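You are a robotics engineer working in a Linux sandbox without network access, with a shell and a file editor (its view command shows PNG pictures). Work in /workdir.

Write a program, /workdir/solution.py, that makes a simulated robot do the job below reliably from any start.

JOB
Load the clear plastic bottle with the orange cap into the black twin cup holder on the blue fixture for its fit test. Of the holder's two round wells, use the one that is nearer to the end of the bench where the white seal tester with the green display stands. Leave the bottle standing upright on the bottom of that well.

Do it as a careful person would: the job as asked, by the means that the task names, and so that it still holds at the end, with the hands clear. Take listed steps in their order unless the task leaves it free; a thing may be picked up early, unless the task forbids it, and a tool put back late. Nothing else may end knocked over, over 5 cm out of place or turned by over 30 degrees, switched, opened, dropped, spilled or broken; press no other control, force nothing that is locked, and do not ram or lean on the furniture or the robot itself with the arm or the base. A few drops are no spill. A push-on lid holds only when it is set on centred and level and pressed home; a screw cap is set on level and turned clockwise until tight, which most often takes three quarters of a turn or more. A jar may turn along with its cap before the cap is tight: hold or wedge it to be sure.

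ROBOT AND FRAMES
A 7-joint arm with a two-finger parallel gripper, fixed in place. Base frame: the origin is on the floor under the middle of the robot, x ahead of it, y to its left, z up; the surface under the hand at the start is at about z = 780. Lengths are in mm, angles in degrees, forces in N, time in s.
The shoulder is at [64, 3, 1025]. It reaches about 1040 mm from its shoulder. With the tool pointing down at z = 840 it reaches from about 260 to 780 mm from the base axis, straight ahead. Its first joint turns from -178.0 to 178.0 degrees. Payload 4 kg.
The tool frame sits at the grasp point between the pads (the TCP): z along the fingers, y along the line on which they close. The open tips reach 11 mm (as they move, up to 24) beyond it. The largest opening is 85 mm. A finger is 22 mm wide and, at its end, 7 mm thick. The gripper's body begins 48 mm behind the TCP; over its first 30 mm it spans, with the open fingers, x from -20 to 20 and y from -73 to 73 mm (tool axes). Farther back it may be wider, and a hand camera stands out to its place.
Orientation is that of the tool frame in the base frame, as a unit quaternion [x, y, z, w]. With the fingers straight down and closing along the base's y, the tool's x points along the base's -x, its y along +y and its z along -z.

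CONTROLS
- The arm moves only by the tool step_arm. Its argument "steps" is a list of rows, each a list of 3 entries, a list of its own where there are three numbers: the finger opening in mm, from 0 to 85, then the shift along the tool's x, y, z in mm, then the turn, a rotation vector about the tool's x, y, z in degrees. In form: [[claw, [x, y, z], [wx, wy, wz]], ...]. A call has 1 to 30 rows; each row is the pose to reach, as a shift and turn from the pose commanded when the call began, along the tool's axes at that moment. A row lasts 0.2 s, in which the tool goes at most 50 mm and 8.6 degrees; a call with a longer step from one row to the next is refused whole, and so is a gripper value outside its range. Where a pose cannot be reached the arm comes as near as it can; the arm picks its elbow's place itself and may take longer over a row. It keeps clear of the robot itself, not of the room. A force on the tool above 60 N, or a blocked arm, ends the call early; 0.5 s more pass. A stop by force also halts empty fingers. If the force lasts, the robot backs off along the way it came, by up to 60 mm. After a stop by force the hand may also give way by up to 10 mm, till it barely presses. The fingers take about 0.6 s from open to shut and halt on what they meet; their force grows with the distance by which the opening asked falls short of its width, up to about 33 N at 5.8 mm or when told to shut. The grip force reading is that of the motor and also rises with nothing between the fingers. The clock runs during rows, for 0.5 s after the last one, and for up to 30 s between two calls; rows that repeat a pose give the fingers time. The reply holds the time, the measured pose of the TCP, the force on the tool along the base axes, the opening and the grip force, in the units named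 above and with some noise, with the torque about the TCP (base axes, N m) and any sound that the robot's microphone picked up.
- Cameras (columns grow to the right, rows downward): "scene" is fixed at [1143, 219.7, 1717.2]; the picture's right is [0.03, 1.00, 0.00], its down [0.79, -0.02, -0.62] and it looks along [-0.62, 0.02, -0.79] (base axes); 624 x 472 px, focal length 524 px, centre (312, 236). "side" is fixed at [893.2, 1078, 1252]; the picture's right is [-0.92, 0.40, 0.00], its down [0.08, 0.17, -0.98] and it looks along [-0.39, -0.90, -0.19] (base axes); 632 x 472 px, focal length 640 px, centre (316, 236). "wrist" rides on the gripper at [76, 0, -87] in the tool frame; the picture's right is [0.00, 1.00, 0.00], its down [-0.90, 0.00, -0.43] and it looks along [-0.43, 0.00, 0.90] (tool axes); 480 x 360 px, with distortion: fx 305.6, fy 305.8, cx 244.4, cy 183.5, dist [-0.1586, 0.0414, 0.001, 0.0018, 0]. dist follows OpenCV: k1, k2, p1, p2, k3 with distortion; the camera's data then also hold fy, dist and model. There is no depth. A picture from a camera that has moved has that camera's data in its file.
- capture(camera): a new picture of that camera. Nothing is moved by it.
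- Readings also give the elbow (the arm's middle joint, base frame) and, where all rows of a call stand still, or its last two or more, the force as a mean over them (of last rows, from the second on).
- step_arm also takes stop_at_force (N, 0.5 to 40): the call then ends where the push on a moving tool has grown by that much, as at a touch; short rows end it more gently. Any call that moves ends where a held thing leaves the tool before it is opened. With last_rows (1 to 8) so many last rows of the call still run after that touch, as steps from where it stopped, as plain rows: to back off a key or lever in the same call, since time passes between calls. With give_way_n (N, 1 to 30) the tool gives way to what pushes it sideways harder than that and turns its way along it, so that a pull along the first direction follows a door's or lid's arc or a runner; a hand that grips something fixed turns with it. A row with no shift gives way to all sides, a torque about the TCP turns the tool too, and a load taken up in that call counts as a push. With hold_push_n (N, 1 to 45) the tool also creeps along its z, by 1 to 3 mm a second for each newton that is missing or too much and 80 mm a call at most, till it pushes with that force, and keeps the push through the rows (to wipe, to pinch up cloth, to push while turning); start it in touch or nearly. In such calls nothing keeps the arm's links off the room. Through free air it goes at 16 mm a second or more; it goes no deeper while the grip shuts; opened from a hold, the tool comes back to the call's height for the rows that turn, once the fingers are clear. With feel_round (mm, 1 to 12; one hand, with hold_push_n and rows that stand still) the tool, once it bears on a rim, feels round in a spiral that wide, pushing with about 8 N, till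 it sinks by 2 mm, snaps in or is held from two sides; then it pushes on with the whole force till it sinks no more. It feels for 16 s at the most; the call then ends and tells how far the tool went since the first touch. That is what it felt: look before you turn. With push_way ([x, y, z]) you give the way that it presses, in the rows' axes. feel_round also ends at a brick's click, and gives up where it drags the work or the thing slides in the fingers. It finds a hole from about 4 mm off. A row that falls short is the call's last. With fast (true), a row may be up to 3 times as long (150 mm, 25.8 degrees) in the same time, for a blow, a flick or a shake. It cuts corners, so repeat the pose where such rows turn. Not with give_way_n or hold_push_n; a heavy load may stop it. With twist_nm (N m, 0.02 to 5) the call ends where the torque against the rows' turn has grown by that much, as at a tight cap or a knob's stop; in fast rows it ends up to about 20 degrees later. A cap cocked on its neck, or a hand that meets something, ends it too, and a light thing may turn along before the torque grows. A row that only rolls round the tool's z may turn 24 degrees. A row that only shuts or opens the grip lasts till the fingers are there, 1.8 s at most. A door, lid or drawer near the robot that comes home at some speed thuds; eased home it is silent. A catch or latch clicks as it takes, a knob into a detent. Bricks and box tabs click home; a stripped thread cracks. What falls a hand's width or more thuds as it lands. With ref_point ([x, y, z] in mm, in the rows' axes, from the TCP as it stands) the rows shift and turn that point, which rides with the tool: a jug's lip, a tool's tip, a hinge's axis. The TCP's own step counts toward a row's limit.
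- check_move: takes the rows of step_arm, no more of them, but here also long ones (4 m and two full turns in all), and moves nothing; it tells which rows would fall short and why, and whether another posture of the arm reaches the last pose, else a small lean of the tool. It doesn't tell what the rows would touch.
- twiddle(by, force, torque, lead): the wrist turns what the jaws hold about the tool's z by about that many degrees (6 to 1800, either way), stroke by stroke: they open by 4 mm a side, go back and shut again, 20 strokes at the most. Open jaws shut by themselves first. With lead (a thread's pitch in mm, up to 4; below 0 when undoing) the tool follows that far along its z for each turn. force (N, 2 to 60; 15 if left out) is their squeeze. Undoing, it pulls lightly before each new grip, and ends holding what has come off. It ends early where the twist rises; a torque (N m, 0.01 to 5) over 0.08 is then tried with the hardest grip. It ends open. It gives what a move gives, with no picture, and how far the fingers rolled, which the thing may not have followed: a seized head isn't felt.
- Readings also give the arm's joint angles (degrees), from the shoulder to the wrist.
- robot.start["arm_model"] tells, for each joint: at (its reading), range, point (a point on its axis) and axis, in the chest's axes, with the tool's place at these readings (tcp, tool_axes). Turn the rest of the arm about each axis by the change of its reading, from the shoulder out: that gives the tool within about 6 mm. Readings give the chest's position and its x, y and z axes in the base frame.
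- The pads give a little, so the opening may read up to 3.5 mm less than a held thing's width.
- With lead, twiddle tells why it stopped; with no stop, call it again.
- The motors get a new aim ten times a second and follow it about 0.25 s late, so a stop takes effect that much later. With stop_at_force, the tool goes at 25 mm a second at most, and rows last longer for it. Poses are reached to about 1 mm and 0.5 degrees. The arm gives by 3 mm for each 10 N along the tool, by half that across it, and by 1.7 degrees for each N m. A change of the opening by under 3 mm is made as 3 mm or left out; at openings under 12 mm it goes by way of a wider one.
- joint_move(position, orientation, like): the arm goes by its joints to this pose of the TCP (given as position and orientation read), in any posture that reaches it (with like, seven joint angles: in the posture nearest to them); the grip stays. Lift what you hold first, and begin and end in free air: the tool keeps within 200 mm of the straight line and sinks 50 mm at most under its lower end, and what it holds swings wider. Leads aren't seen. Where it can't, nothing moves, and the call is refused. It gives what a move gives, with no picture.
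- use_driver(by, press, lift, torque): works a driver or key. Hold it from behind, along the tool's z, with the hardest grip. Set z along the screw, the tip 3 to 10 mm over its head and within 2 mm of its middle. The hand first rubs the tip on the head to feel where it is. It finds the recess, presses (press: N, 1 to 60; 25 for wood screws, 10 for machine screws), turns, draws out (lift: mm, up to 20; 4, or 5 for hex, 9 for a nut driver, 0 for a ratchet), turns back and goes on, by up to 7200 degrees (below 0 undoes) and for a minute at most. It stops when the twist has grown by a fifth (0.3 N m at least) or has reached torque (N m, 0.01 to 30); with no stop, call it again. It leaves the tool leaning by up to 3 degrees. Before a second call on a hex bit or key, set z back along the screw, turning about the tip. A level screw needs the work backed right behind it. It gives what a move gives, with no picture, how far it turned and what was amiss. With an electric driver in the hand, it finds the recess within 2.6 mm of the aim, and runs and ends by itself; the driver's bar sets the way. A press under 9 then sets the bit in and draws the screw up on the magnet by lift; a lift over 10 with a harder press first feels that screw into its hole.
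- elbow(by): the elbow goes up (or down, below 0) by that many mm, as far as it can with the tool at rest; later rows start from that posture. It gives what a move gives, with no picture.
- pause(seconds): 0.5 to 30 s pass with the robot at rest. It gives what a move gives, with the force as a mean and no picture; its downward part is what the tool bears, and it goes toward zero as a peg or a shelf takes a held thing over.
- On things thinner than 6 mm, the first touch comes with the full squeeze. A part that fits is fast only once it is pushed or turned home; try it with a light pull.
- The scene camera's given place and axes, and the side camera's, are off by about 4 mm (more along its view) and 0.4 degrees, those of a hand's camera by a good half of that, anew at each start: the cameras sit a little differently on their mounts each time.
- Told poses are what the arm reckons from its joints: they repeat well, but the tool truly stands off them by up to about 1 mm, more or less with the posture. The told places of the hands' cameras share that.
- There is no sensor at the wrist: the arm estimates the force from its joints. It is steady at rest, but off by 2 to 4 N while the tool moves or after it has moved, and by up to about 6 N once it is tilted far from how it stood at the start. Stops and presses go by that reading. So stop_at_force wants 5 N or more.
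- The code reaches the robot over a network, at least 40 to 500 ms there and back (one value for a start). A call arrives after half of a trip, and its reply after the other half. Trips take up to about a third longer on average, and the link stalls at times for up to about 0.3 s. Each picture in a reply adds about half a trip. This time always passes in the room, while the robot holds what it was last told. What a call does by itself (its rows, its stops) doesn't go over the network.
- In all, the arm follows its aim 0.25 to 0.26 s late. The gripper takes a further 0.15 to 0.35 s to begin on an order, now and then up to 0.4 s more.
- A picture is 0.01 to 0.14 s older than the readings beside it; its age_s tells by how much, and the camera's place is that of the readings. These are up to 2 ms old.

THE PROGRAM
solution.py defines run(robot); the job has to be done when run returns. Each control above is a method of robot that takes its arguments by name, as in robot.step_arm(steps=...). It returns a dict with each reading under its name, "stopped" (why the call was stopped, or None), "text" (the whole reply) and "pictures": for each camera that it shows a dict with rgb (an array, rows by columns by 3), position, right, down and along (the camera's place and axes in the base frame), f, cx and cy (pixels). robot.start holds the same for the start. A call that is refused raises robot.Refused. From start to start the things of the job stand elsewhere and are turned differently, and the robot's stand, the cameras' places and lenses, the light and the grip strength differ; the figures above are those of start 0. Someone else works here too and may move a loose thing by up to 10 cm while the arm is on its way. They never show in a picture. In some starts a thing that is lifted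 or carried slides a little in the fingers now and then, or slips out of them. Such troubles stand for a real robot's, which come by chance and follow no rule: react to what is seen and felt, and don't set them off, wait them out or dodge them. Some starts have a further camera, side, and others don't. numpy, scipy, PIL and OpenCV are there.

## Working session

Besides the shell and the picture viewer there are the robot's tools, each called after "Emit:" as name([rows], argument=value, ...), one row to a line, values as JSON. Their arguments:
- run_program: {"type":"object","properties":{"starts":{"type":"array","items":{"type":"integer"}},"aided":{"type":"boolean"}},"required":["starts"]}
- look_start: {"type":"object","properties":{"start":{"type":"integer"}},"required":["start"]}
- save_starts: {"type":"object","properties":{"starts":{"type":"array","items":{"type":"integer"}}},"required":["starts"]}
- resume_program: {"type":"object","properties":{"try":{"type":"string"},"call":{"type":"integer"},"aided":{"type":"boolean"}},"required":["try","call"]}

Start 0 reads:
time: 0.0
position: [359.6, 111.2, 1229.1]
orientation: [0.001, 1.0, 0.001, 0.001]
force: [0.0, 0.0, 0.0]
torque: [0.0, 0.0, 0.0]
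grip_width: 85.2
grasp_force: 0.1
joint angles: [127.6, -17.0, 81.0, 71.8, 17.9, 109.9, 139.2]
elbow: [139.9, -86.0, 1429.0]
chest position: [-0.0, 0.0, 1024.9]
chest axes: [[1.0, -0.0002, 0.0], [0.0002, 1.0, 0.0], [0.0, 0.0, 1.0]]
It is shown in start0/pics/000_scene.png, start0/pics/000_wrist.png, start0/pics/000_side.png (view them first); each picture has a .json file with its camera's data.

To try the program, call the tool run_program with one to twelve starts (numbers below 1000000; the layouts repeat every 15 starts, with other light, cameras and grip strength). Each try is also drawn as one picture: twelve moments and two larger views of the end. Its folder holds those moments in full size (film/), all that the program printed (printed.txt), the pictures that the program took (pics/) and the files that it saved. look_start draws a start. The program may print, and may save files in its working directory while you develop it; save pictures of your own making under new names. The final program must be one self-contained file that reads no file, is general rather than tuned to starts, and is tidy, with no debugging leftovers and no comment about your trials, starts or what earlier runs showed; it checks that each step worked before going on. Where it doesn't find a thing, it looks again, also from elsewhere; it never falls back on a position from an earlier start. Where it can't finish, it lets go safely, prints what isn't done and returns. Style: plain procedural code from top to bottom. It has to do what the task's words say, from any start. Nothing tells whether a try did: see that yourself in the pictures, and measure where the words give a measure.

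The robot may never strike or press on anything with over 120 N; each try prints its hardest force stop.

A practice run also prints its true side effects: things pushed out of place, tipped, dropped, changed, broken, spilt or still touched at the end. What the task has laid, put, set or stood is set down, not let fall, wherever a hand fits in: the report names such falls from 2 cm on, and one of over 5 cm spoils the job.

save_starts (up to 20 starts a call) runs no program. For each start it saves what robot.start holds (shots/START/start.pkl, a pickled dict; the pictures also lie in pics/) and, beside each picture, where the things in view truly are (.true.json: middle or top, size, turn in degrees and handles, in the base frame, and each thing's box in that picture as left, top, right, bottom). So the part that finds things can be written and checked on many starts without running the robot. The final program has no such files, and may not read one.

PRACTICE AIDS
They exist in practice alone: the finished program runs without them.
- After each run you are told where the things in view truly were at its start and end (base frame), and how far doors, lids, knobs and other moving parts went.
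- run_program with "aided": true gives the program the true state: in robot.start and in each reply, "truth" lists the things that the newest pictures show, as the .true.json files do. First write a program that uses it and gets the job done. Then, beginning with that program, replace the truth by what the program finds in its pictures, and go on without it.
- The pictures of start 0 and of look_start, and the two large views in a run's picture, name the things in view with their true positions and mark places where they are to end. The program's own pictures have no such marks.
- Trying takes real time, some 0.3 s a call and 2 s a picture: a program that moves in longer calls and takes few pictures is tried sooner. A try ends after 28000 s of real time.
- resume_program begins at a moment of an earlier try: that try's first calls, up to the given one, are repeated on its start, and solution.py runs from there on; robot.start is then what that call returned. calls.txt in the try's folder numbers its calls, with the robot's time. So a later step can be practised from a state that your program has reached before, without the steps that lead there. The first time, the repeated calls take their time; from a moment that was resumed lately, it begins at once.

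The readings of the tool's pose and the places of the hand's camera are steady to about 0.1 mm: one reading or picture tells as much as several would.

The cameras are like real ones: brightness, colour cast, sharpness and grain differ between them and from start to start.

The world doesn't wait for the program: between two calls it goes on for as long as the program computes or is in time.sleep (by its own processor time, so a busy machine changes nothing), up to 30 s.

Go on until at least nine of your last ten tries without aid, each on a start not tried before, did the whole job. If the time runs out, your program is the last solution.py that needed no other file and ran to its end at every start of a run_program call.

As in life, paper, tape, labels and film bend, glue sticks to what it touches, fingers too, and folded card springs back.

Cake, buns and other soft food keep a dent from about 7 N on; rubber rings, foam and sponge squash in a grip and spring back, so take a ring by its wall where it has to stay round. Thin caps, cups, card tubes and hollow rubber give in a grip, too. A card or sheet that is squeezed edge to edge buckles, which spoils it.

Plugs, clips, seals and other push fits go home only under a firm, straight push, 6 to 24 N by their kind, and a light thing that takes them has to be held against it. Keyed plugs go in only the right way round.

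```bash
cd /workdir; ls -laR . | head -50; cat start0/pics/*.json; nproc; python3 -c "import cv2, numpy, scipy; print(cv2.__version__, numpy.__version__, scipy.__version__)"
```

```text
.:
total 16
drwxr-xr-x  4 agent agent 4096 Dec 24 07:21 .
drwxr-xr-x 22 root  root  4096 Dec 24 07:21 ..
drwxr-xr-x  2 agent agent 4096 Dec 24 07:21 pics
drwxr-xr-x  3 agent agent 4096 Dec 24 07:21 start0

./pics:
total 8
drwxr-xr-x 2 agent agent 4096 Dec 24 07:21 .
drwxr-xr-x 4 agent agent 4096 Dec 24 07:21 ..

./start0:
total 12
drwxr-xr-x 3 agent agent 4096 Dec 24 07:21 .
drwxr-xr-x 4 agent agent 4096 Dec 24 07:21 ..
drwxr-xr-x 2 agent agent 4096 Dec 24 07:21 pics

./start0/pics:
total 1128
drwxr-xr-x 2 agent agent   4096 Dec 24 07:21 .
drwxr-xr-x 3 agent agent   4096 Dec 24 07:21 ..
-rw-r--r-- 1 agent agent    196 Jan  1  1970 000_scene.json
-rw-r--r-- 1 agent agent 486313 Jan  1  1970 000_scene.png
-rw-r--r-- 1 agent agent    196 Jan  1  1970 000_side.json
-rw-r--r-- 1 agent agent 399180 Jan  1  1970 000_side.png
-rw-r--r-- 1 agent agent    270 Jan  1  1970 000_wrist.json
-rw-r--r-- 1 agent agent 245371 Jan  1  1970 000_wrist.png
{"position": [1143.0, 219.7, 1717.2], "right": [0.0294, 0.9996, 0.0], "down": [0.7865, -0.0232, -0.6171], "along": [-0.6169, 0.0182, -0.7868], "f": 523.5, "cx": 312.0, "cy": 236.0, "age_s": 0.061}{"position": [893.2, 1078.0, 1252.0], "right": [-0.9171, 0.3987, 0.0], "down": [0.0756, 0.1738, -0.9819], "along": [-0.3915, -0.9004, -0.1895], "f": 640.0, "cx": 316.0, "cy": 236.0, "age_s": 0.05}{"position": [283.7, 111.0, 1315.6], "right": [0.0022, 1.0, 0.0015], "down": [0.9017, -0.0027, 0.4325], "along": [0.4326, 0.0004, -0.9017], "f": 305.6, "cx": 244.4, "cy": 183.5, "fy": 305.8, "dist": [-0.1586, 0.0414, 0.001, 0.0018, 0], "model": "radial", "age_s": 0.034}2
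4.12.0 2.3.5 1.16.1
```

View /workdir/start0/pics/000_scene.png

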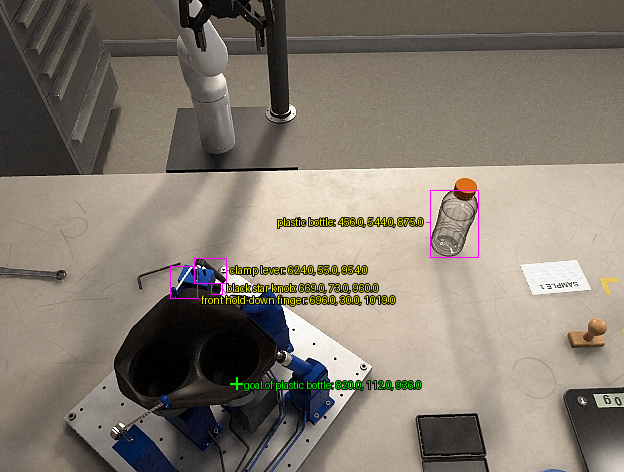

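View /workdir/start0/pics/000_wrist.png

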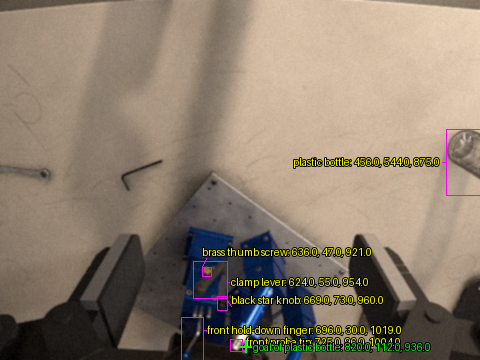

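View /workdir/start0/pics/000_side.png

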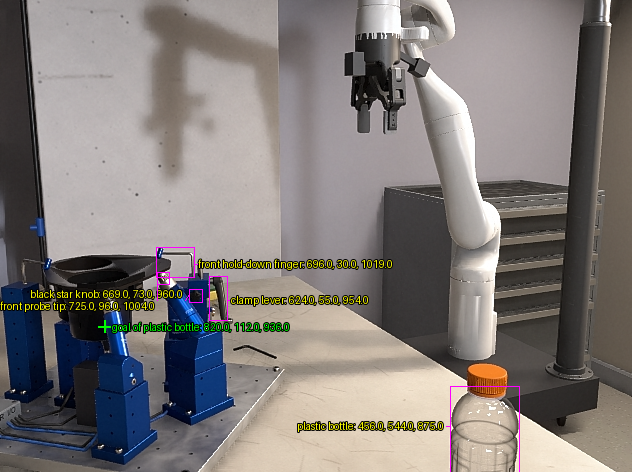

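Emit:
save_starts(starts=[0,1,2,3,4,5,6,7,8,9,10,11,12,13,14])

```text
shots/0: start.pkl, pics/000_scene.true.json, pics/000_wrist.true.json, pics/000_side.true.json
shots/1: start.pkl, pics/000_scene.true.json, pics/000_wrist.true.json, pics/000_side.true.json
shots/2: start.pkl, pics/000_scene.true.json, pics/000_wrist.true.json, pics/000_side.true.json
shots/3: start.pkl, pics/000_scene.true.json, pics/000_wrist.true.json, pics/000_side.true.json
shots/4: start.pkl, pics/000_scene.true.json, pics/000_wrist.true.json, pics/000_side.true.json
shots/5: start.pkl, pics/000_scene.true.json, pics/000_wrist.true.json, pics/000_side.true.json
shots/6: start.pkl, pics/000_scene.true.json, pics/000_wrist.true.json, pics/000_side.true.json
shots/7: start.pkl, pics/000_scene.true.json, pics/000_wrist.true.json, pics/000_side.true.json
shots/8: start.pkl, pics/000_scene.true.json, pics/000_wrist.true.json, pics/000_side.true.json
shots/9: start.pkl, pics/000_scene.true.json, pics/000_wrist.true.json, pics/000_side.true.json
shots/10: start.pkl, pics/000_scene.true.json, pics/000_wrist.true.json, pics/000_side.true.json
shots/11: start.pkl, pics/000_scene.true.json, pics/000_wrist.true.json, pics/000_side.true.json
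shots/12: start.pkl, pics/000_scene.true.json, pics/000_wrist.true.json, pics/000_side.true.json
shots/13: start.pkl, pics/000_scene.true.json, pics/000_wrist.true.json, pics/000_side.true.json
shots/14: start.pkl, pics/000_scene.true.json, pics/000_wrist.true.json, pics/000_side.true.json
```

```bash
cd /workdir; ls -R shots/0 shots/1; for f in shots/0/pics/*.true.json; do echo $f; cat $f; echo; done; python3 -c "
import pickle
s=pickle.load(open('shots/0/start.pkl','rb'))
for k,v in s.items():
    if k=='pictures':
        for c,p in v.items(): print(c,{a:(b if a!='rgb' else b.shape) for a,b in p.items()})
    else: print(k,v)
"
```

```text
shots/0:
pics
start.pkl

shots/0/pics:
000_scene.json
000_scene.png
000_scene.true.json
000_side.json
000_side.png
000_side.true.json
000_wrist.json
000_wrist.png
000_wrist.true.json

shots/1:
pics
start.pkl

shots/1/pics:
000_scene.json
000_scene.png
000_scene.true.json
000_side.json
000_side.png
000_side.true.json
000_wrist.json
000_wrist.png
000_wrist.true.json
shots/0/pics/000_scene.true.json
{"time_s": 0.0, "things": [{"name": "plastic bottle", "centre": [456.0, 544.0, 875.0], "size": [73.0, 73.0, 191.0], "yaw": -162.0, "tilt": 0, "foot_top_z": [780.0, 971.0], "box": [430, 190, 478, 257]}, {"name": "front cup well", "top": [820.0, 112.0, 936.0], "size": [78.0, 78.0], "yaw": -129.0}, {"name": "clamp lever", "centre": [624.0, 55.0, 954.0], "handles": [[623.0, 66.0, 934.0]], "moves": "turns", "axis": [-0.97, 0.26, 0.0], "pivot": [638.0, 40.0, 973.0], "now": 0.0, "shut_open": [0.0, 75.0], "box": [194, 258, 226, 283]}, {"name": "front hold-down finger", "centre": [696.0, 30.0, 1019.0], "handles": [[714.0, 21.0, 1027.0]], "moves": "turns", "axis": [0.0, 0.0, -1.0], "pivot": [665.0, 43.0, 981.0], "now": 0.0, "shut_open": [0.0, 80.0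], "box": [170, 266, 197, 298]}, {"name": "black star knob", "centre": [669.0, 73.0, 960.0], "handles": [[670.0, 75.0, 960.0]], "moves": "turns", "axis": [0.26, 0.97, 0.0], "pivot": [667.0, 65.0, 960.0], "now": 0.0, "shut_open": [0.0, 270.0], "box": [211, 283, 222, 294]}, {"name": "brass thumb screw", "centre": [636.0, 47.0, 921.0], "handles": [[635.0, 48.0, 921.0]], "moves": "turns", "axis": [-0.97, 0.26, 0.0], "pivot": [643.0, 46.0, 921.0], "now": 0.0, "shut_open": [0.0, 360.0]}, {"name": "front probe tip", "centre": [725.0, 96.0, 1004.0], "moves": "slides", "axis": [-0.4, 0.5, -0.77], "now": 3.2, "shut_open": [0.0, 4.0]}]}
shots/0/pics/000_side.true.json
{"time_s": 0.0, "things": [{"name": "plastic bottle", "centre": [456.0, 544.0, 875.0], "size": [73.0, 73.0, 191.0], "yaw": -162.0, "tilt": 0, "foot_top_z": [780.0, 971.0], "box": [450, 386, 519, 472]}, {"name": "front cup well", "top": [820.0, 112.0, 936.0], "size": [78.0, 78.0], "yaw": -129.0}, {"name": "clamp lever", "centre": [624.0, 55.0, 954.0], "handles": [[623.0, 66.0, 934.0]], "moves": "turns", "axis": [-0.97, 0.26, 0.0], "pivot": [638.0, 40.0, 973.0], "now": 0.0, "shut_open": [0.0, 75.0], "box": [209, 276, 227, 320]}, {"name": "front hold-down finger", "centre": [696.0, 30.0, 1019.0], "handles": [[714.0, 21.0, 1027.0]], "moves": "turns", "axis": [0.0, 0.0, -1.0], "pivot": [665.0, 43.0, 981.0], "now": 0.0, "shut_open": [0.0, 80.0], "box": [156, 247, 194, 277]}, {"name": "black star knob", "centre": [669.0, 73.0, 960.0], "handles": [[670.0, 75.0, 960.0]], "moves": "turns", "axis": [0.26, 0.97, 0.0], "pivot": [667.0, 65.0, 960.0], "now": 0.0, "shut_open": [0.0, 270.0], "box": [189, 289, 202, 302]}, {"name": "brass thumb screw", "centre": [636.0, 47.0, 921.0], "handles": [[635.0, 48.0, 921.0]], "moves": "turns",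 "axis": [-0.97, 0.26, 0.0], "pivot": [643.0, 46.0, 921.0], "now": 0.0, "shut_open": [0.0, 360.0]}, {"name": "front probe tip", "centre": [725.0, 96.0, 1004.0], "moves": "slides", "axis": [-0.4, 0.5, -0.77], "now": 3.2, "shut_open": [0.0, 4.0], "box": [157, 272, 169, 284]}]}
shots/0/pics/000_wrist.true.json
{"time_s": 0.0, "things": [{"name": "plastic bottle", "centre": [456.0, 544.0, 875.0], "size": [73.0, 73.0, 191.0], "yaw": -162.0, "tilt": 0, "foot_top_z": [780.0, 971.0], "box": [446, 129, 504, 195]}, {"name": "front cup well", "top": [820.0, 112.0, 936.0], "size": [78.0, 78.0], "yaw": -129.0}, {"name": "clamp lever", "centre": [624.0, 55.0, 954.0], "handles": [[623.0, 66.0, 934.0]], "moves": "turns", "axis": [-0.97, 0.26, 0.0], "pivot": [638.0, 40.0, 973.0], "now": 0.0, "shut_open": [0.0, 75.0], "box": [193, 261, 227, 298]}, {"name": "front hold-down finger", "centre": [696.0, 30.0, 1019.0], "handles": [[714.0, 21.0, 1027.0]], "moves": "turns", "axis": [0.0, 0.0, -1.0], "pivot": [665.0, 43.0, 981.0], "now": 0.0, "shut_open": [0.0, 80.0], "box": [181, 317, 203, 360]}, {"name": "black star knob", "centre": [669.0, 73.0, 960.0], "handles": [[670.0, 75.0, 960.0]], "moves": "turns", "axis": [0.26, 0.97, 0.0], "pivot": [667.0, 65.0, 960.0], "now": 0.0, "shut_open": [0.0, 270.0], "box": [217, 296, 227, 310]}, {"name": "brass thumb screw", "centre": [636.0, 47.0, 921.0], "handles": [[635.0, 48.0, 921.0]], "moves": "turns", "axis": [-0.97, 0.26, 0.0], "pivot": [643.0, 46.0, 921.0], "now": 0.0, "shut_open": [0.0, 360.0], "box": [202, 267, 211, 276]}, {"name": "front probe tip", "centre": [725.0, 96.0, 1004.0], "moves": "slides", "axis": [-0.4, 0.5, -0.77], "now": 3.2, "shut_open": [0.0, 4.0], "box": [230, 339, 242, 351]}]}
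stopped None
text time: 0.0
position: [359.6, 111.2, 1229.1]
orientation: [0.001, 1.0, 0.001, 0.001]
force: [0.0, 0.0, 0.0]
torque: [0.0, 0.0, 0.0]
grip_width: 85.2
grasp_force: 0.1
joint angles: [127.6, -17.0, 81.0, 71.8, 17.9, 109.9, 139.2]
elbow: [139.9, -86.0, 1429.0]
chest position: [-0.0, 0.0, 1024.9]
chest axes: [[1.0, -0.0002, 0.0], [0.0002, 1.0, 0.0], [0.0, 0.0, 1.0]]
time 0.0
position [359.6, 111.2, 1229.1]
orientation [0.001, 1.0, 0.001, 0.001]
force [0.0, 0.0, 0.0]
torque [0.0, 0.0, 0.0]
grip_width 85.2
grasp_force 0.1
joint angles [127.6, -17.0, 81.0, 71.8, 17.9, 109.9, 139.2]
elbow [139.9, -86.0, 1429.0]
chest position [-0.0, 0.0, 1024.9]
chest axes [[1.0, -0.0002, 0.0], [0.0002, 1.0, 0.0], [0.0, 0.0, 1.0]]
scene {'position': array([1143. ,  219.7, 1717.2]), 'right': array([0.0294, 0.9996, 0.    ]), 'down': array([ 0.7865, -0.0232, -0.6171]), 'along': array([-0.6169,  0.0182, -0.7868]), 'f': 523.5, 'cx': 312.0, 'cy': 236.0, 'age_s': 0.061, 'rgb': (472, 624, 3)}
wrist {'position': array([ 283.7,  111. , 1315.6]), 'right': array([0.0022, 1.    , 0.0015]), 'down': array([ 0.9017, -0.0027,  0.4325]), 'along': array([ 4.326e-01,  4.000e-04, -9.017e-01]), 'f': 305.6, 'cx': 244.4, 'cy': 183.5, 'fy': 305.8, 'dist': array([-0.1586,  0.0414,  0.001 ,  0.0018,  0.    ]), 'model': 'radial', 'age_s': 0.034, 'rgb': (360, 480, 3)}
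side {'position': array([ 893.2, 1078. , 1252. ]), 'right': array([-0.9171,  0.3987,  0.    ]), 'down': array([ 0.0756,  0.1738, -0.9819]), 'along': array([-0.3915, -0.9004, -0.1895]), 'f': 640.0, 'cx': 316.0, 'cy': 236.0, 'age_s': 0.05, 'rgb': (472, 632, 3)}
arm_model {'at': [127.55, -16.96, 80.99, 71.79, 17.89, 109.89, 139.24], 'range': [[-175.0, 175.0], [-126.0, 126.0], [-175.0, 175.0], [2.0, 145.0], [-175.0, 175.0], [-117.0, 117.0], [-175.0, 175.0]], 'point': [[60.0, 0.0, -128.4], [64.3, 3.3, 0.0], [106.7, -41.5, 201.2], [139.7, -86.0, 404.3], [283.7, 45.8, 477.5], [359.1, 110.8, 513.7], [359.3, 111.1, 346.3]], 'axis': [[0.0, 0.0, 1.0], [-0.7928, -0.6095, 0.0], [-0.1778, 0.2313, -0.9565], [-0.7, 0.6535, 0.2882], [-0.7126, -0.6124, -0.3423], [-0.6516, 0.7585, -0.0004], [-0.0019, -0.0011, 1.0]], 'slides': [False, False, False, False, False, False, False], 'tcp': [359.6, 111.3, 204.2], 'tool_axes': [[-1.0, 0.0017, -0.0019], [0.0017, 1.0, 0.0011], [0.0019, 0.0011, -1.0]]}
```

```bash
cd /workdir; cat > /tmp/summ.py <<'E'
import pickle,json,glob,sys
import numpy as np
for i in range(15):
    s=pickle.load(open(f'shots/{i}/start.pkl','rb'))
    print('==',i,s['position'],s['orientation'],s['chest position'],list(s['pictures']), s['joint angles'])
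    for c,p in s['pictures'].items():
        print('   ',c,p['position'],p['along'],p['f'],p['rgb'].shape,p.get('dist'))
    seen={}
    for f in glob.glob(f'shots/{i}/pics/*.true.json'):
        for t in json.load(open(f))['things']:
            seen.setdefault(t['name'],t)
    for n,t in seen.items():
        if any(k in n for k in['bottle','well','tester','holder']): print('    *',n,{k:v for k,v in t.items() if k not in('name','box')})
    print('    others',[n for n in seen])
E
python3 /tmp/summ.py
python3 - <<'E'
from PIL import Image
import os
for cam in ['scene','side','wrist']:
  for part in range(3):
    ims=[]
    W=Image.new('RGB',(640*3,480*2))
    for k,i in enumerate(range(part*6,min(15,part*6+6))):
        f=f'/workdir/shots/{i}/pics/000_{cam}.png'
        if os.path.exists(f): W.paste(Image.open(f),((k%3)*640,(k//3)*480))
    W.save(f'/tmp/m_{cam}_{part}.png')
E
```

```text
== 0 [359.6, 111.2, 1229.1] [0.001, 1.0, 0.001, 0.001] [-0.0, 0.0, 1024.9] ['scene', 'wrist', 'side'] [127.6, -17.0, 81.0, 71.8, 17.9, 109.9, 139.2]
    scene [1143.   219.7 1717.2] [-0.6169  0.0182 -0.7868] 523.5 (472, 624, 3) None
    wrist [ 283.7  111.  1315.6] [ 4.326e-01  4.000e-04 -9.017e-01] 305.6 (360, 480, 3) [-0.1586  0.0414  0.001   0.0018  0.    ]
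    side [ 893.2 1078.  1252. ] [-0.3915 -0.9004 -0.1895] 640.0 (472, 632, 3) None
    * plastic bottle {'centre': [456.0, 544.0, 875.0], 'size': [73.0, 73.0, 191.0], 'yaw': -162.0, 'tilt': 0, 'foot_top_z': [780.0, 971.0]}
    * front cup well {'top': [820.0, 112.0, 936.0], 'size': [78.0, 78.0], 'yaw': -129.0}
    others ['plastic bottle', 'front cup well', 'clamp lever', 'front hold-down finger', 'black star knob', 'brass thumb screw', 'front probe tip']
== 1 [350.6, -136.0, 1184.2] [0.0, 1.0, 0.001, 0.0] [-0.1, -0.2, 1024.8] ['scene', 'wrist', 'side'] [-9.2, 1.0, 16.7, 80.2, -0.4, 98.8, -154.1]
    scene [1085.1  259.4 1671.2] [-0.6125 -0.19   -0.7673] 537.8 (472, 624, 3) None
    wrist [ 274.9 -136.4 1270.8] [ 0.431   0.0013 -0.9024] 305.6 (360, 480, 3) [-0.1586  0.0414  0.001   0.0018  0.    ]
    side [-125.3  972.7 1566.7] [ 0.4906 -0.7575 -0.4306] 648.4 (472, 632, 3) None
    * plastic bottle {'centre': [372.0, 236.0, 875.0], 'size': [73.0, 73.0, 191.0], 'yaw': -8.0, 'tilt': 0, 'foot_top_z': [780.0, 971.0]}
    * front cup well {'top': [820.0, 62.0, 936.0], 'size': [78.0, 78.0], 'yaw': -129.0}
    * bottle cap {'centre': [372.0, 236.0, 965.0], 'size': [42.0, 42.0, 18.0], 'yaw': -8.0, 'tilt': 0, 'foot_top_z': [956.0, 974.0]}
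    others ['plastic bottle', 'front cup well', 'clamp lever', 'front hold-down finger', 'brass thumb screw', 'black star knob', 'bottle cap']
== 2 [353.8, -126.9, 1167.3] [-0.001, 1.0, 0.001, 0.0] [-0.0, -0.1, 1024.8] ['scene', 'wrist', 'side'] [-15.6, 0.8, 8.2, 83.5, -0.2, 95.7, -156.1]
    scene [1137.3   53.2 1648.6] [-0.6527  0.0354 -0.7568] 502.8 (472, 624, 3) None
    wrist [ 277.9 -127.2 1254.1] [ 0.4312  0.0012 -0.9023] 305.6 (360, 480, 3) [-0.1586  0.0414  0.001   0.0018  0.    ]
    side [-232.4  585.9 1251.7] [ 0.768  -0.5776 -0.2768] 596.6 (472, 632, 3) None
    * plastic bottle {'centre': [329.0, 333.0, 875.0], 'size': [73.0, 73.0, 191.0], 'yaw': 24.0, 'tilt': 0, 'foot_top_z': [780.0, 971.0]}
    * front cup well {'top': [820.0, 112.0, 936.0], 'size': [78.0, 78.0], 'yaw': -129.0}
    others ['plastic bottle', 'front cup well', 'clamp lever', 'front hold-down finger', 'brass thumb screw', 'black star knob']
== 3 [363.8, 98.1, 1164.0] [0.001, 1.0, 0.001, 0.0] [0.1, -0.0, 1024.7] ['scene', 'wrist', 'side'] [120.2, -20.4, 75.3, 85.7, 19.9, 99.1, 137.4]
    scene [ 735.6  732.6 1553.5] [-0.1924 -0.8135 -0.5487] 598.0 (472, 624, 3) None
    wrist [ 287.7   97.9 1250.6] [ 0.4302  0.0017 -0.9028] 305.6 (360, 480, 3) [-0.1586  0.0414  0.001   0.0018  0.    ]
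    side [ -37.6  639.4 1214.7] [ 0.6222 -0.7584 -0.1944] 648.4 (472, 632, 3) None
    * plastic bottle {'centre': [444.0, 99.0, 875.0], 'size': [73.0, 73.0, 191.0], 'yaw': -171.0, 'tilt': 0, 'foot_top_z': [780.0, 971.0]}
    * front cup well {'top': [870.0, 12.0, 936.0], 'size': [78.0, 78.0], 'yaw': -129.0}
    * bottle cap {'centre': [444.0, 99.0, 965.0], 'size': [42.0, 42.0, 18.0], 'yaw': -171.0, 'tilt': 0, 'foot_top_z': [956.0, 974.0]}
    others ['plastic bottle', 'front cup well', 'bottle cap', 'clamp lever', 'black star knob', 'brass thumb screw', 'front hold-down finger']
== 4 [238.8, 290.2, 1208.0] [0.0, 1.0, 0.001, 0.0] [0.0, -0.0, 1024.8] ['scene', 'wrist', 'side'] [58.9, 4.7, 0.8, 71.9, -0.1, 103.4, 121.9]
    scene [ 870.3  732.7 1604.3] [-0.3895 -0.6927 -0.6069] 594.7 (472, 624, 3) None
    wrist [ 163.   290.4 1294.2] [ 4.314e-01  8.000e-04 -9.022e-01] 305.6 (360, 480, 3) [-0.1586  0.0414  0.001   0.0018  0.    ]
    side [ 820.2 1291.3 1348.4] [-0.2397 -0.9487 -0.2061] 648.4 (472, 632, 3) None
    * plastic bottle {'centre': [395.0, 123.0, 875.0], 'size': [73.0, 73.0, 191.0], 'yaw': -26.0, 'tilt': 0, 'foot_top_z': [780.0, 971.0]}
    * bottle cap {'centre': [395.0, 123.0, 965.0], 'size': [42.0, 42.0, 18.0], 'yaw': -26.0, 'tilt': 0, 'foot_top_z': [956.0, 974.0]}
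    others ['plastic bottle', 'bottle cap']
== 5 [391.3, -241.4, 1170.8] [0.0, 1.0, 0.0, 0.0] [0.0, -0.1, 1024.7] ['scene', 'wrist', 'side'] [-24.6, 13.5, 16.4, 68.3, -3.8, 98.6, -140.0]
    scene [ 414.2  605.1 1699.1] [ 0.0657 -0.6379 -0.7673] 498.5 (472, 624, 3) None
    wrist [ 315.3 -241.6 1257.4] [ 4.301e-01 -5.000e-04 -9.028e-01] 305.6 (360, 480, 3) [-0.1586  0.0414  0.001   0.0018  0.    ]
    side [ 957.5 1025.1 1534.8] [-0.3923 -0.824  -0.4088] 648.4 (472, 632, 3) None
    * plastic bottle {'centre': [329.0, 198.0, 875.0], 'size': [73.0, 73.0, 191.0], 'yaw': -162.0, 'tilt': 0, 'foot_top_z': [780.0, 971.0]}
    others ['plastic bottle', 'clamp lever', 'front hold-down finger', 'black star knob', 'hex key', 'spanner']
== 6 [415.6, -77.9, 1190.5] [0.0, 1.0, 0.0, 0.0] [0.2, 0.1, 1024.8] ['scene', 'wrist', 'side'] [26.5, 8.6, 48.5, 73.1, -6.6, 101.1, -159.5]
    scene [1203.8  467.1 1963.6] [-0.5344 -0.3364 -0.7754] 648.4 (472, 624, 3) None
    wrist [ 339.6  -78.3 1277.1] [ 0.4307  0.0018 -0.9025] 305.6 (360, 480, 3) [-0.1586  0.0414  0.001   0.0018  0.    ]
    side [ 894.2  783.6 1289.4] [-0.4178 -0.8735 -0.25  ] 617.4 (472, 632, 3) None
    * plastic bottle {'centre': [372.0, 142.0, 875.0], 'size': [73.0, 73.0, 191.0], 'yaw': 129.0, 'tilt': 0, 'foot_top_z': [780.0, 971.0]}
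    * front cup well {'top': [820.0, 62.0, 936.0], 'size': [78.0, 78.0], 'yaw': -129.0}
    * bottle cap {'centre': [372.0, 142.0, 965.0], 'size': [42.0, 42.0, 18.0], 'yaw': 129.0, 'tilt': 0, 'foot_top_z': [956.0, 974.0]}
    others ['plastic bottle', 'front cup well', 'bottle cap', 'clamp lever', 'front hold-down finger', 'brass thumb screw', 'black star knob', 'front probe tip', 'hex key']
== 7 [259.8, 272.4, 1203.1] [0.001, 1.0, 0.0, 0.0] [0.1, 0.0, 1024.6] ['scene', 'wrist', 'side'] [55.8, 4.1, 2.5, 73.3, -0.2, 102.5, 126.6]
    scene [ 830.5 1059.  1810.9] [-0.2642 -0.7632 -0.5896] 648.4 (472, 624, 3) None
    wrist [ 184.   272.2 1289.6] [ 4.308e-01 -8.000e-04 -9.024e-01] 305.6 (360, 480, 3) [-0.1586  0.0414  0.001   0.0018  0.    ]
    side [ -19.2  779.3 1371.4] [ 0.4984 -0.7883 -0.3608] 647.6 (472, 632, 3) None
    * plastic bottle {'centre': [360.0, 232.0, 875.0], 'size': [73.0, 73.0, 191.0], 'yaw': -172.0, 'tilt': 0, 'foot_top_z': [780.0, 971.0]}
    * front cup well {'top': [820.0, 62.0, 936.0], 'size': [78.0, 78.0], 'yaw': -129.0}
    * bottle cap {'centre': [360.0, 232.0, 965.0], 'size': [42.0, 42.0, 18.0], 'yaw': -172.0, 'tilt': 0, 'foot_top_z': [956.0, 974.0]}
    others ['plastic bottle', 'front cup well', 'bottle cap']
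== 8 [376.2, 18.3, 1164.7] [0.001, 1.0, -0.002, 0.002] [0.1, -0.1, 1024.8] ['scene', 'wrist', 'side'] [113.7, -30.1, 67.6, 85.8, 29.0, 104.7, 138.7]
    scene [ 855.2  889.1 1515.5] [-0.3925 -0.7944 -0.4636] 580.6 (472, 624, 3) None
    wrist [ 300.1   18.9 1251.3] [ 0.4327 -0.0046 -0.9015] 305.6 (360, 480, 3) [-0.1586  0.0414  0.001   0.0018  0.    ]
    side [1643.2  218.9 1544.6] [-0.8883 -0.0518 -0.4563] 648.4 (472, 632, 3) None
    * plastic bottle {'centre': [294.0, 350.0, 875.0], 'size': [73.0, 73.0, 191.0], 'yaw': 77.0, 'tilt': 0, 'foot_top_z': [780.0, 971.0]}
    * front cup well {'top': [820.0, 62.0, 936.0], 'size': [78.0, 78.0], 'yaw': -129.0}
    * bottle cap {'centre': [294.0, 350.0, 965.0], 'size': [42.0, 42.0, 18.0], 'yaw': 77.0, 'tilt': 0, 'foot_top_z': [956.0, 974.0]}
    others ['plastic bottle', 'front cup well', 'clamp lever', 'front hold-down finger', 'brass thumb screw', 'black star knob', 'front probe tip', 'bottle cap']
== 9 [326.1, -187.3, 1194.7] [0.0, 1.0, 0.0, -0.001] [0.1, -0.1, 1024.9] ['scene', 'wrist', 'side'] [-13.6, 1.8, 22.9, 77.5, -0.7, 100.9, -143.5]
    scene [ 982.6  560.7 1494.4] [-0.528  -0.6656 -0.5275] 647.9 (472, 624, 3) None
    wrist [ 250.2 -187.5 1281.6] [ 0.4297  0.0022 -0.903 ] 305.6 (360, 480, 3) [-0.1586  0.0414  0.001   0.0018  0.    ]
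    side [ 165.8  745.6 1205.6] [ 0.3632 -0.91   -0.1999] 648.4 (472, 632, 3) None
    * plastic bottle {'centre': [421.0, 157.0, 875.0], 'size': [73.0, 73.0, 191.0], 'yaw': -74.0, 'tilt': 0, 'foot_top_z': [780.0, 971.0]}
    * front cup well {'top': [820.0, 12.0, 936.0], 'size': [78.0, 78.0], 'yaw': -129.0}
    * bottle cap {'centre': [421.0, 157.0, 965.0], 'size': [42.0, 42.0, 18.0], 'yaw': -74.0, 'tilt': 0, 'foot_top_z': [956.0, 974.0]}
    others ['plastic bottle', 'front cup well', 'clamp lever', 'bottle cap', 'front hold-down finger', 'brass thumb screw', 'black star knob']
== 10 [243.4, 287.1, 1141.4] [0.0, 1.0, 0.0, 0.0] [0.1, -0.2, 1024.8] ['scene', 'wrist', 'side'] [54.7, 3.7, -2.8, 85.2, 0.2, 91.1, 122.6]
    scene [1075.4  354.  1700. ] [-0.5834 -0.2607 -0.7692] 627.5 (472, 624, 3) None
    wrist [ 167.6  287.6 1228. ] [ 0.4309 -0.0011 -0.9023] 305.6 (360, 480, 3) [-0.1586  0.0414  0.001   0.0018  0.    ]
    side [   3.5  846.3 1222.5] [ 0.4704 -0.8595 -0.1999] 648.4 (472, 632, 3) None
    * plastic bottle {'centre': [370.0, 228.0, 875.0], 'size': [73.0, 73.0, 191.0], 'yaw': -180.0, 'tilt': 0, 'foot_top_z': [780.0, 971.0]}
    * front cup well {'top': [820.0, 62.0, 936.0], 'size': [78.0, 78.0], 'yaw': -129.0}
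    * bottle cap {'centre': [370.0, 228.0, 965.0], 'size': [42.0, 42.0, 18.0], 'yaw': -180.0, 'tilt': 0, 'foot_top_z': [956.0, 974.0]}
    others ['plastic bottle', 'front cup well', 'bottle cap']
== 11 [362.8, 100.9, 1170.2] [0.001, 1.0, 0.0, 0.001] [-0.1, 0.0, 1024.9] ['scene', 'wrist', 'side'] [120.5, -19.6, 75.7, 84.5, 19.3, 99.9, 137.9]
    scene [ 981.8  420.3 1814.5] [-0.4811 -0.2729 -0.8331] 648.4 (472, 624, 3) None
    wrist [ 287.2  100.7 1256.8] [ 0.432   0.0011 -0.9019] 305.6 (360, 480, 3) [-0.1586  0.0414  0.001   0.0018  0.    ]
    side [ 824.8  981.7 1436.4] [-0.3527 -0.8527 -0.3852] 608.6 (472, 632, 3) None
    * plastic bottle {'centre': [363.0, 424.0, 875.0], 'size': [73.0, 73.0, 191.0], 'yaw': -124.0, 'tilt': 0, 'foot_top_z': [780.0, 971.0]}
    * front cup well {'top': [820.0, 62.0, 936.0], 'size': [78.0, 78.0], 'yaw': -129.0}
    * bottle cap {'centre': [363.0, 424.0, 965.0], 'size': [42.0, 42.0, 18.0], 'yaw': -124.0, 'tilt': 0, 'foot_top_z': [956.0, 974.0]}
    others ['plastic bottle', 'front cup well', 'clamp lever', 'black star knob', 'bottle cap', 'brass thumb screw', 'front hold-down finger', 'front probe tip']
== 12 [360.7, 106.8, 1214.0] [0.0, 1.0, 0.0, 0.0] [-0.1, 0.1, 1024.8] ['scene', 'wrist', 'side'] [127.0, -20.3, 76.6, 75.2, 20.8, 108.5, 135.6]
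    scene [ 702.1  751.  1722.2] [-0.2275 -0.6658 -0.7106] 553.8 (472, 624, 3) None
    wrist [ 285.3  107.1 1300.6] [ 4.295e-01  5.000e-04 -9.031e-01] 305.6 (360, 480, 3) [-0.1586  0.0414  0.001   0.0018  0.    ]
    side [  66.7  978.9 1208.4] [ 0.3201 -0.9322 -0.1688] 609.4 (472, 632, 3) None
    * plastic bottle {'centre': [250.0, 224.0, 875.0], 'size': [73.0, 73.0, 191.0], 'yaw': -131.0, 'tilt': 0, 'foot_top_z': [780.0, 971.0]}
    * front cup well {'top': [820.0, 112.0, 936.0], 'size': [78.0, 78.0], 'yaw': -129.0}
    * bottle cap {'centre': [250.0, 224.0, 965.0], 'size': [42.0, 42.0, 18.0], 'yaw': -131.0, 'tilt': 0, 'foot_top_z': [956.0, 974.0]}
    others ['plastic bottle', 'front cup well', 'bottle cap', 'clamp lever', 'front hold-down finger', 'black star knob', 'brass thumb screw', 'front probe tip']
== 13 [290.3, 240.1, 1253.2] [0.0, 1.0, 0.0, 0.0] [0.0, -0.0, 1024.8] ['scene', 'wrist', 'side'] [46.0, 5.7, 0.0, 62.0, 0.0, 112.2, 134.0]
    scene [ 952.  1003.3 1770.5] [-0.3349 -0.7454 -0.5764] 648.4 (472, 624, 3) None
    wrist [ 214.3  240.2 1339.8] [ 4.313e-01  5.000e-04 -9.022e-01] 305.6 (360, 480, 3) [-0.1586  0.0414  0.001   0.0018  0.    ]
    side [ 643.9 -702.1 1242.2] [-0.1449  0.9745 -0.1715] 629.7 (472, 632, 3) None
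    * plastic bottle {'centre': [405.0, 159.0, 875.0], 'size': [73.0, 73.0, 191.0], 'yaw': -30.0, 'tilt': 0, 'foot_top_z': [780.0, 971.0]}
    * bottle cap {'centre': [405.0, 159.0, 965.0], 'size': [42.0, 42.0, 18.0], 'yaw': -30.0, 'tilt': 0, 'foot_top_z': [956.0, 974.0]}
    others ['plastic bottle', 'bottle cap']
== 14 [288.9, 316.8, 1141.1] [0.0, 1.0, -0.001, -0.001] [-0.1, -0.1, 1024.6] ['scene', 'wrist', 'side'] [54.2, 10.5, 0.3, 77.3, -0.1, 92.3, 126.1]
    scene [ 735.2 1212.7 1677.4] [-0.1748 -0.8475 -0.5011] 648.4 (472, 624, 3) None
    wrist [ 213.4  316.8 1227.7] [ 0.4296 -0.001  -0.903 ] 305.6 (360, 480, 3) [-0.1586  0.0414  0.001   0.0018  0.    ]
    side [1106.1 -415.3 1298.3] [-0.6257  0.7033 -0.3375] 584.1 (472, 632, 3) None
    * plastic bottle {'centre': [439.0, 344.0, 875.0], 'size': [73.0, 73.0, 191.0], 'yaw': 8.0, 'tilt': 0, 'foot_top_z': [780.0, 971.0]}
    * bottle cap {'centre': [439.0, 344.0, 965.0], 'size': [42.0, 42.0, 18.0], 'yaw': 8.0, 'tilt': 0, 'foot_top_z': [956.0, 974.0]}
    others ['plastic bottle', 'bottle cap']
```

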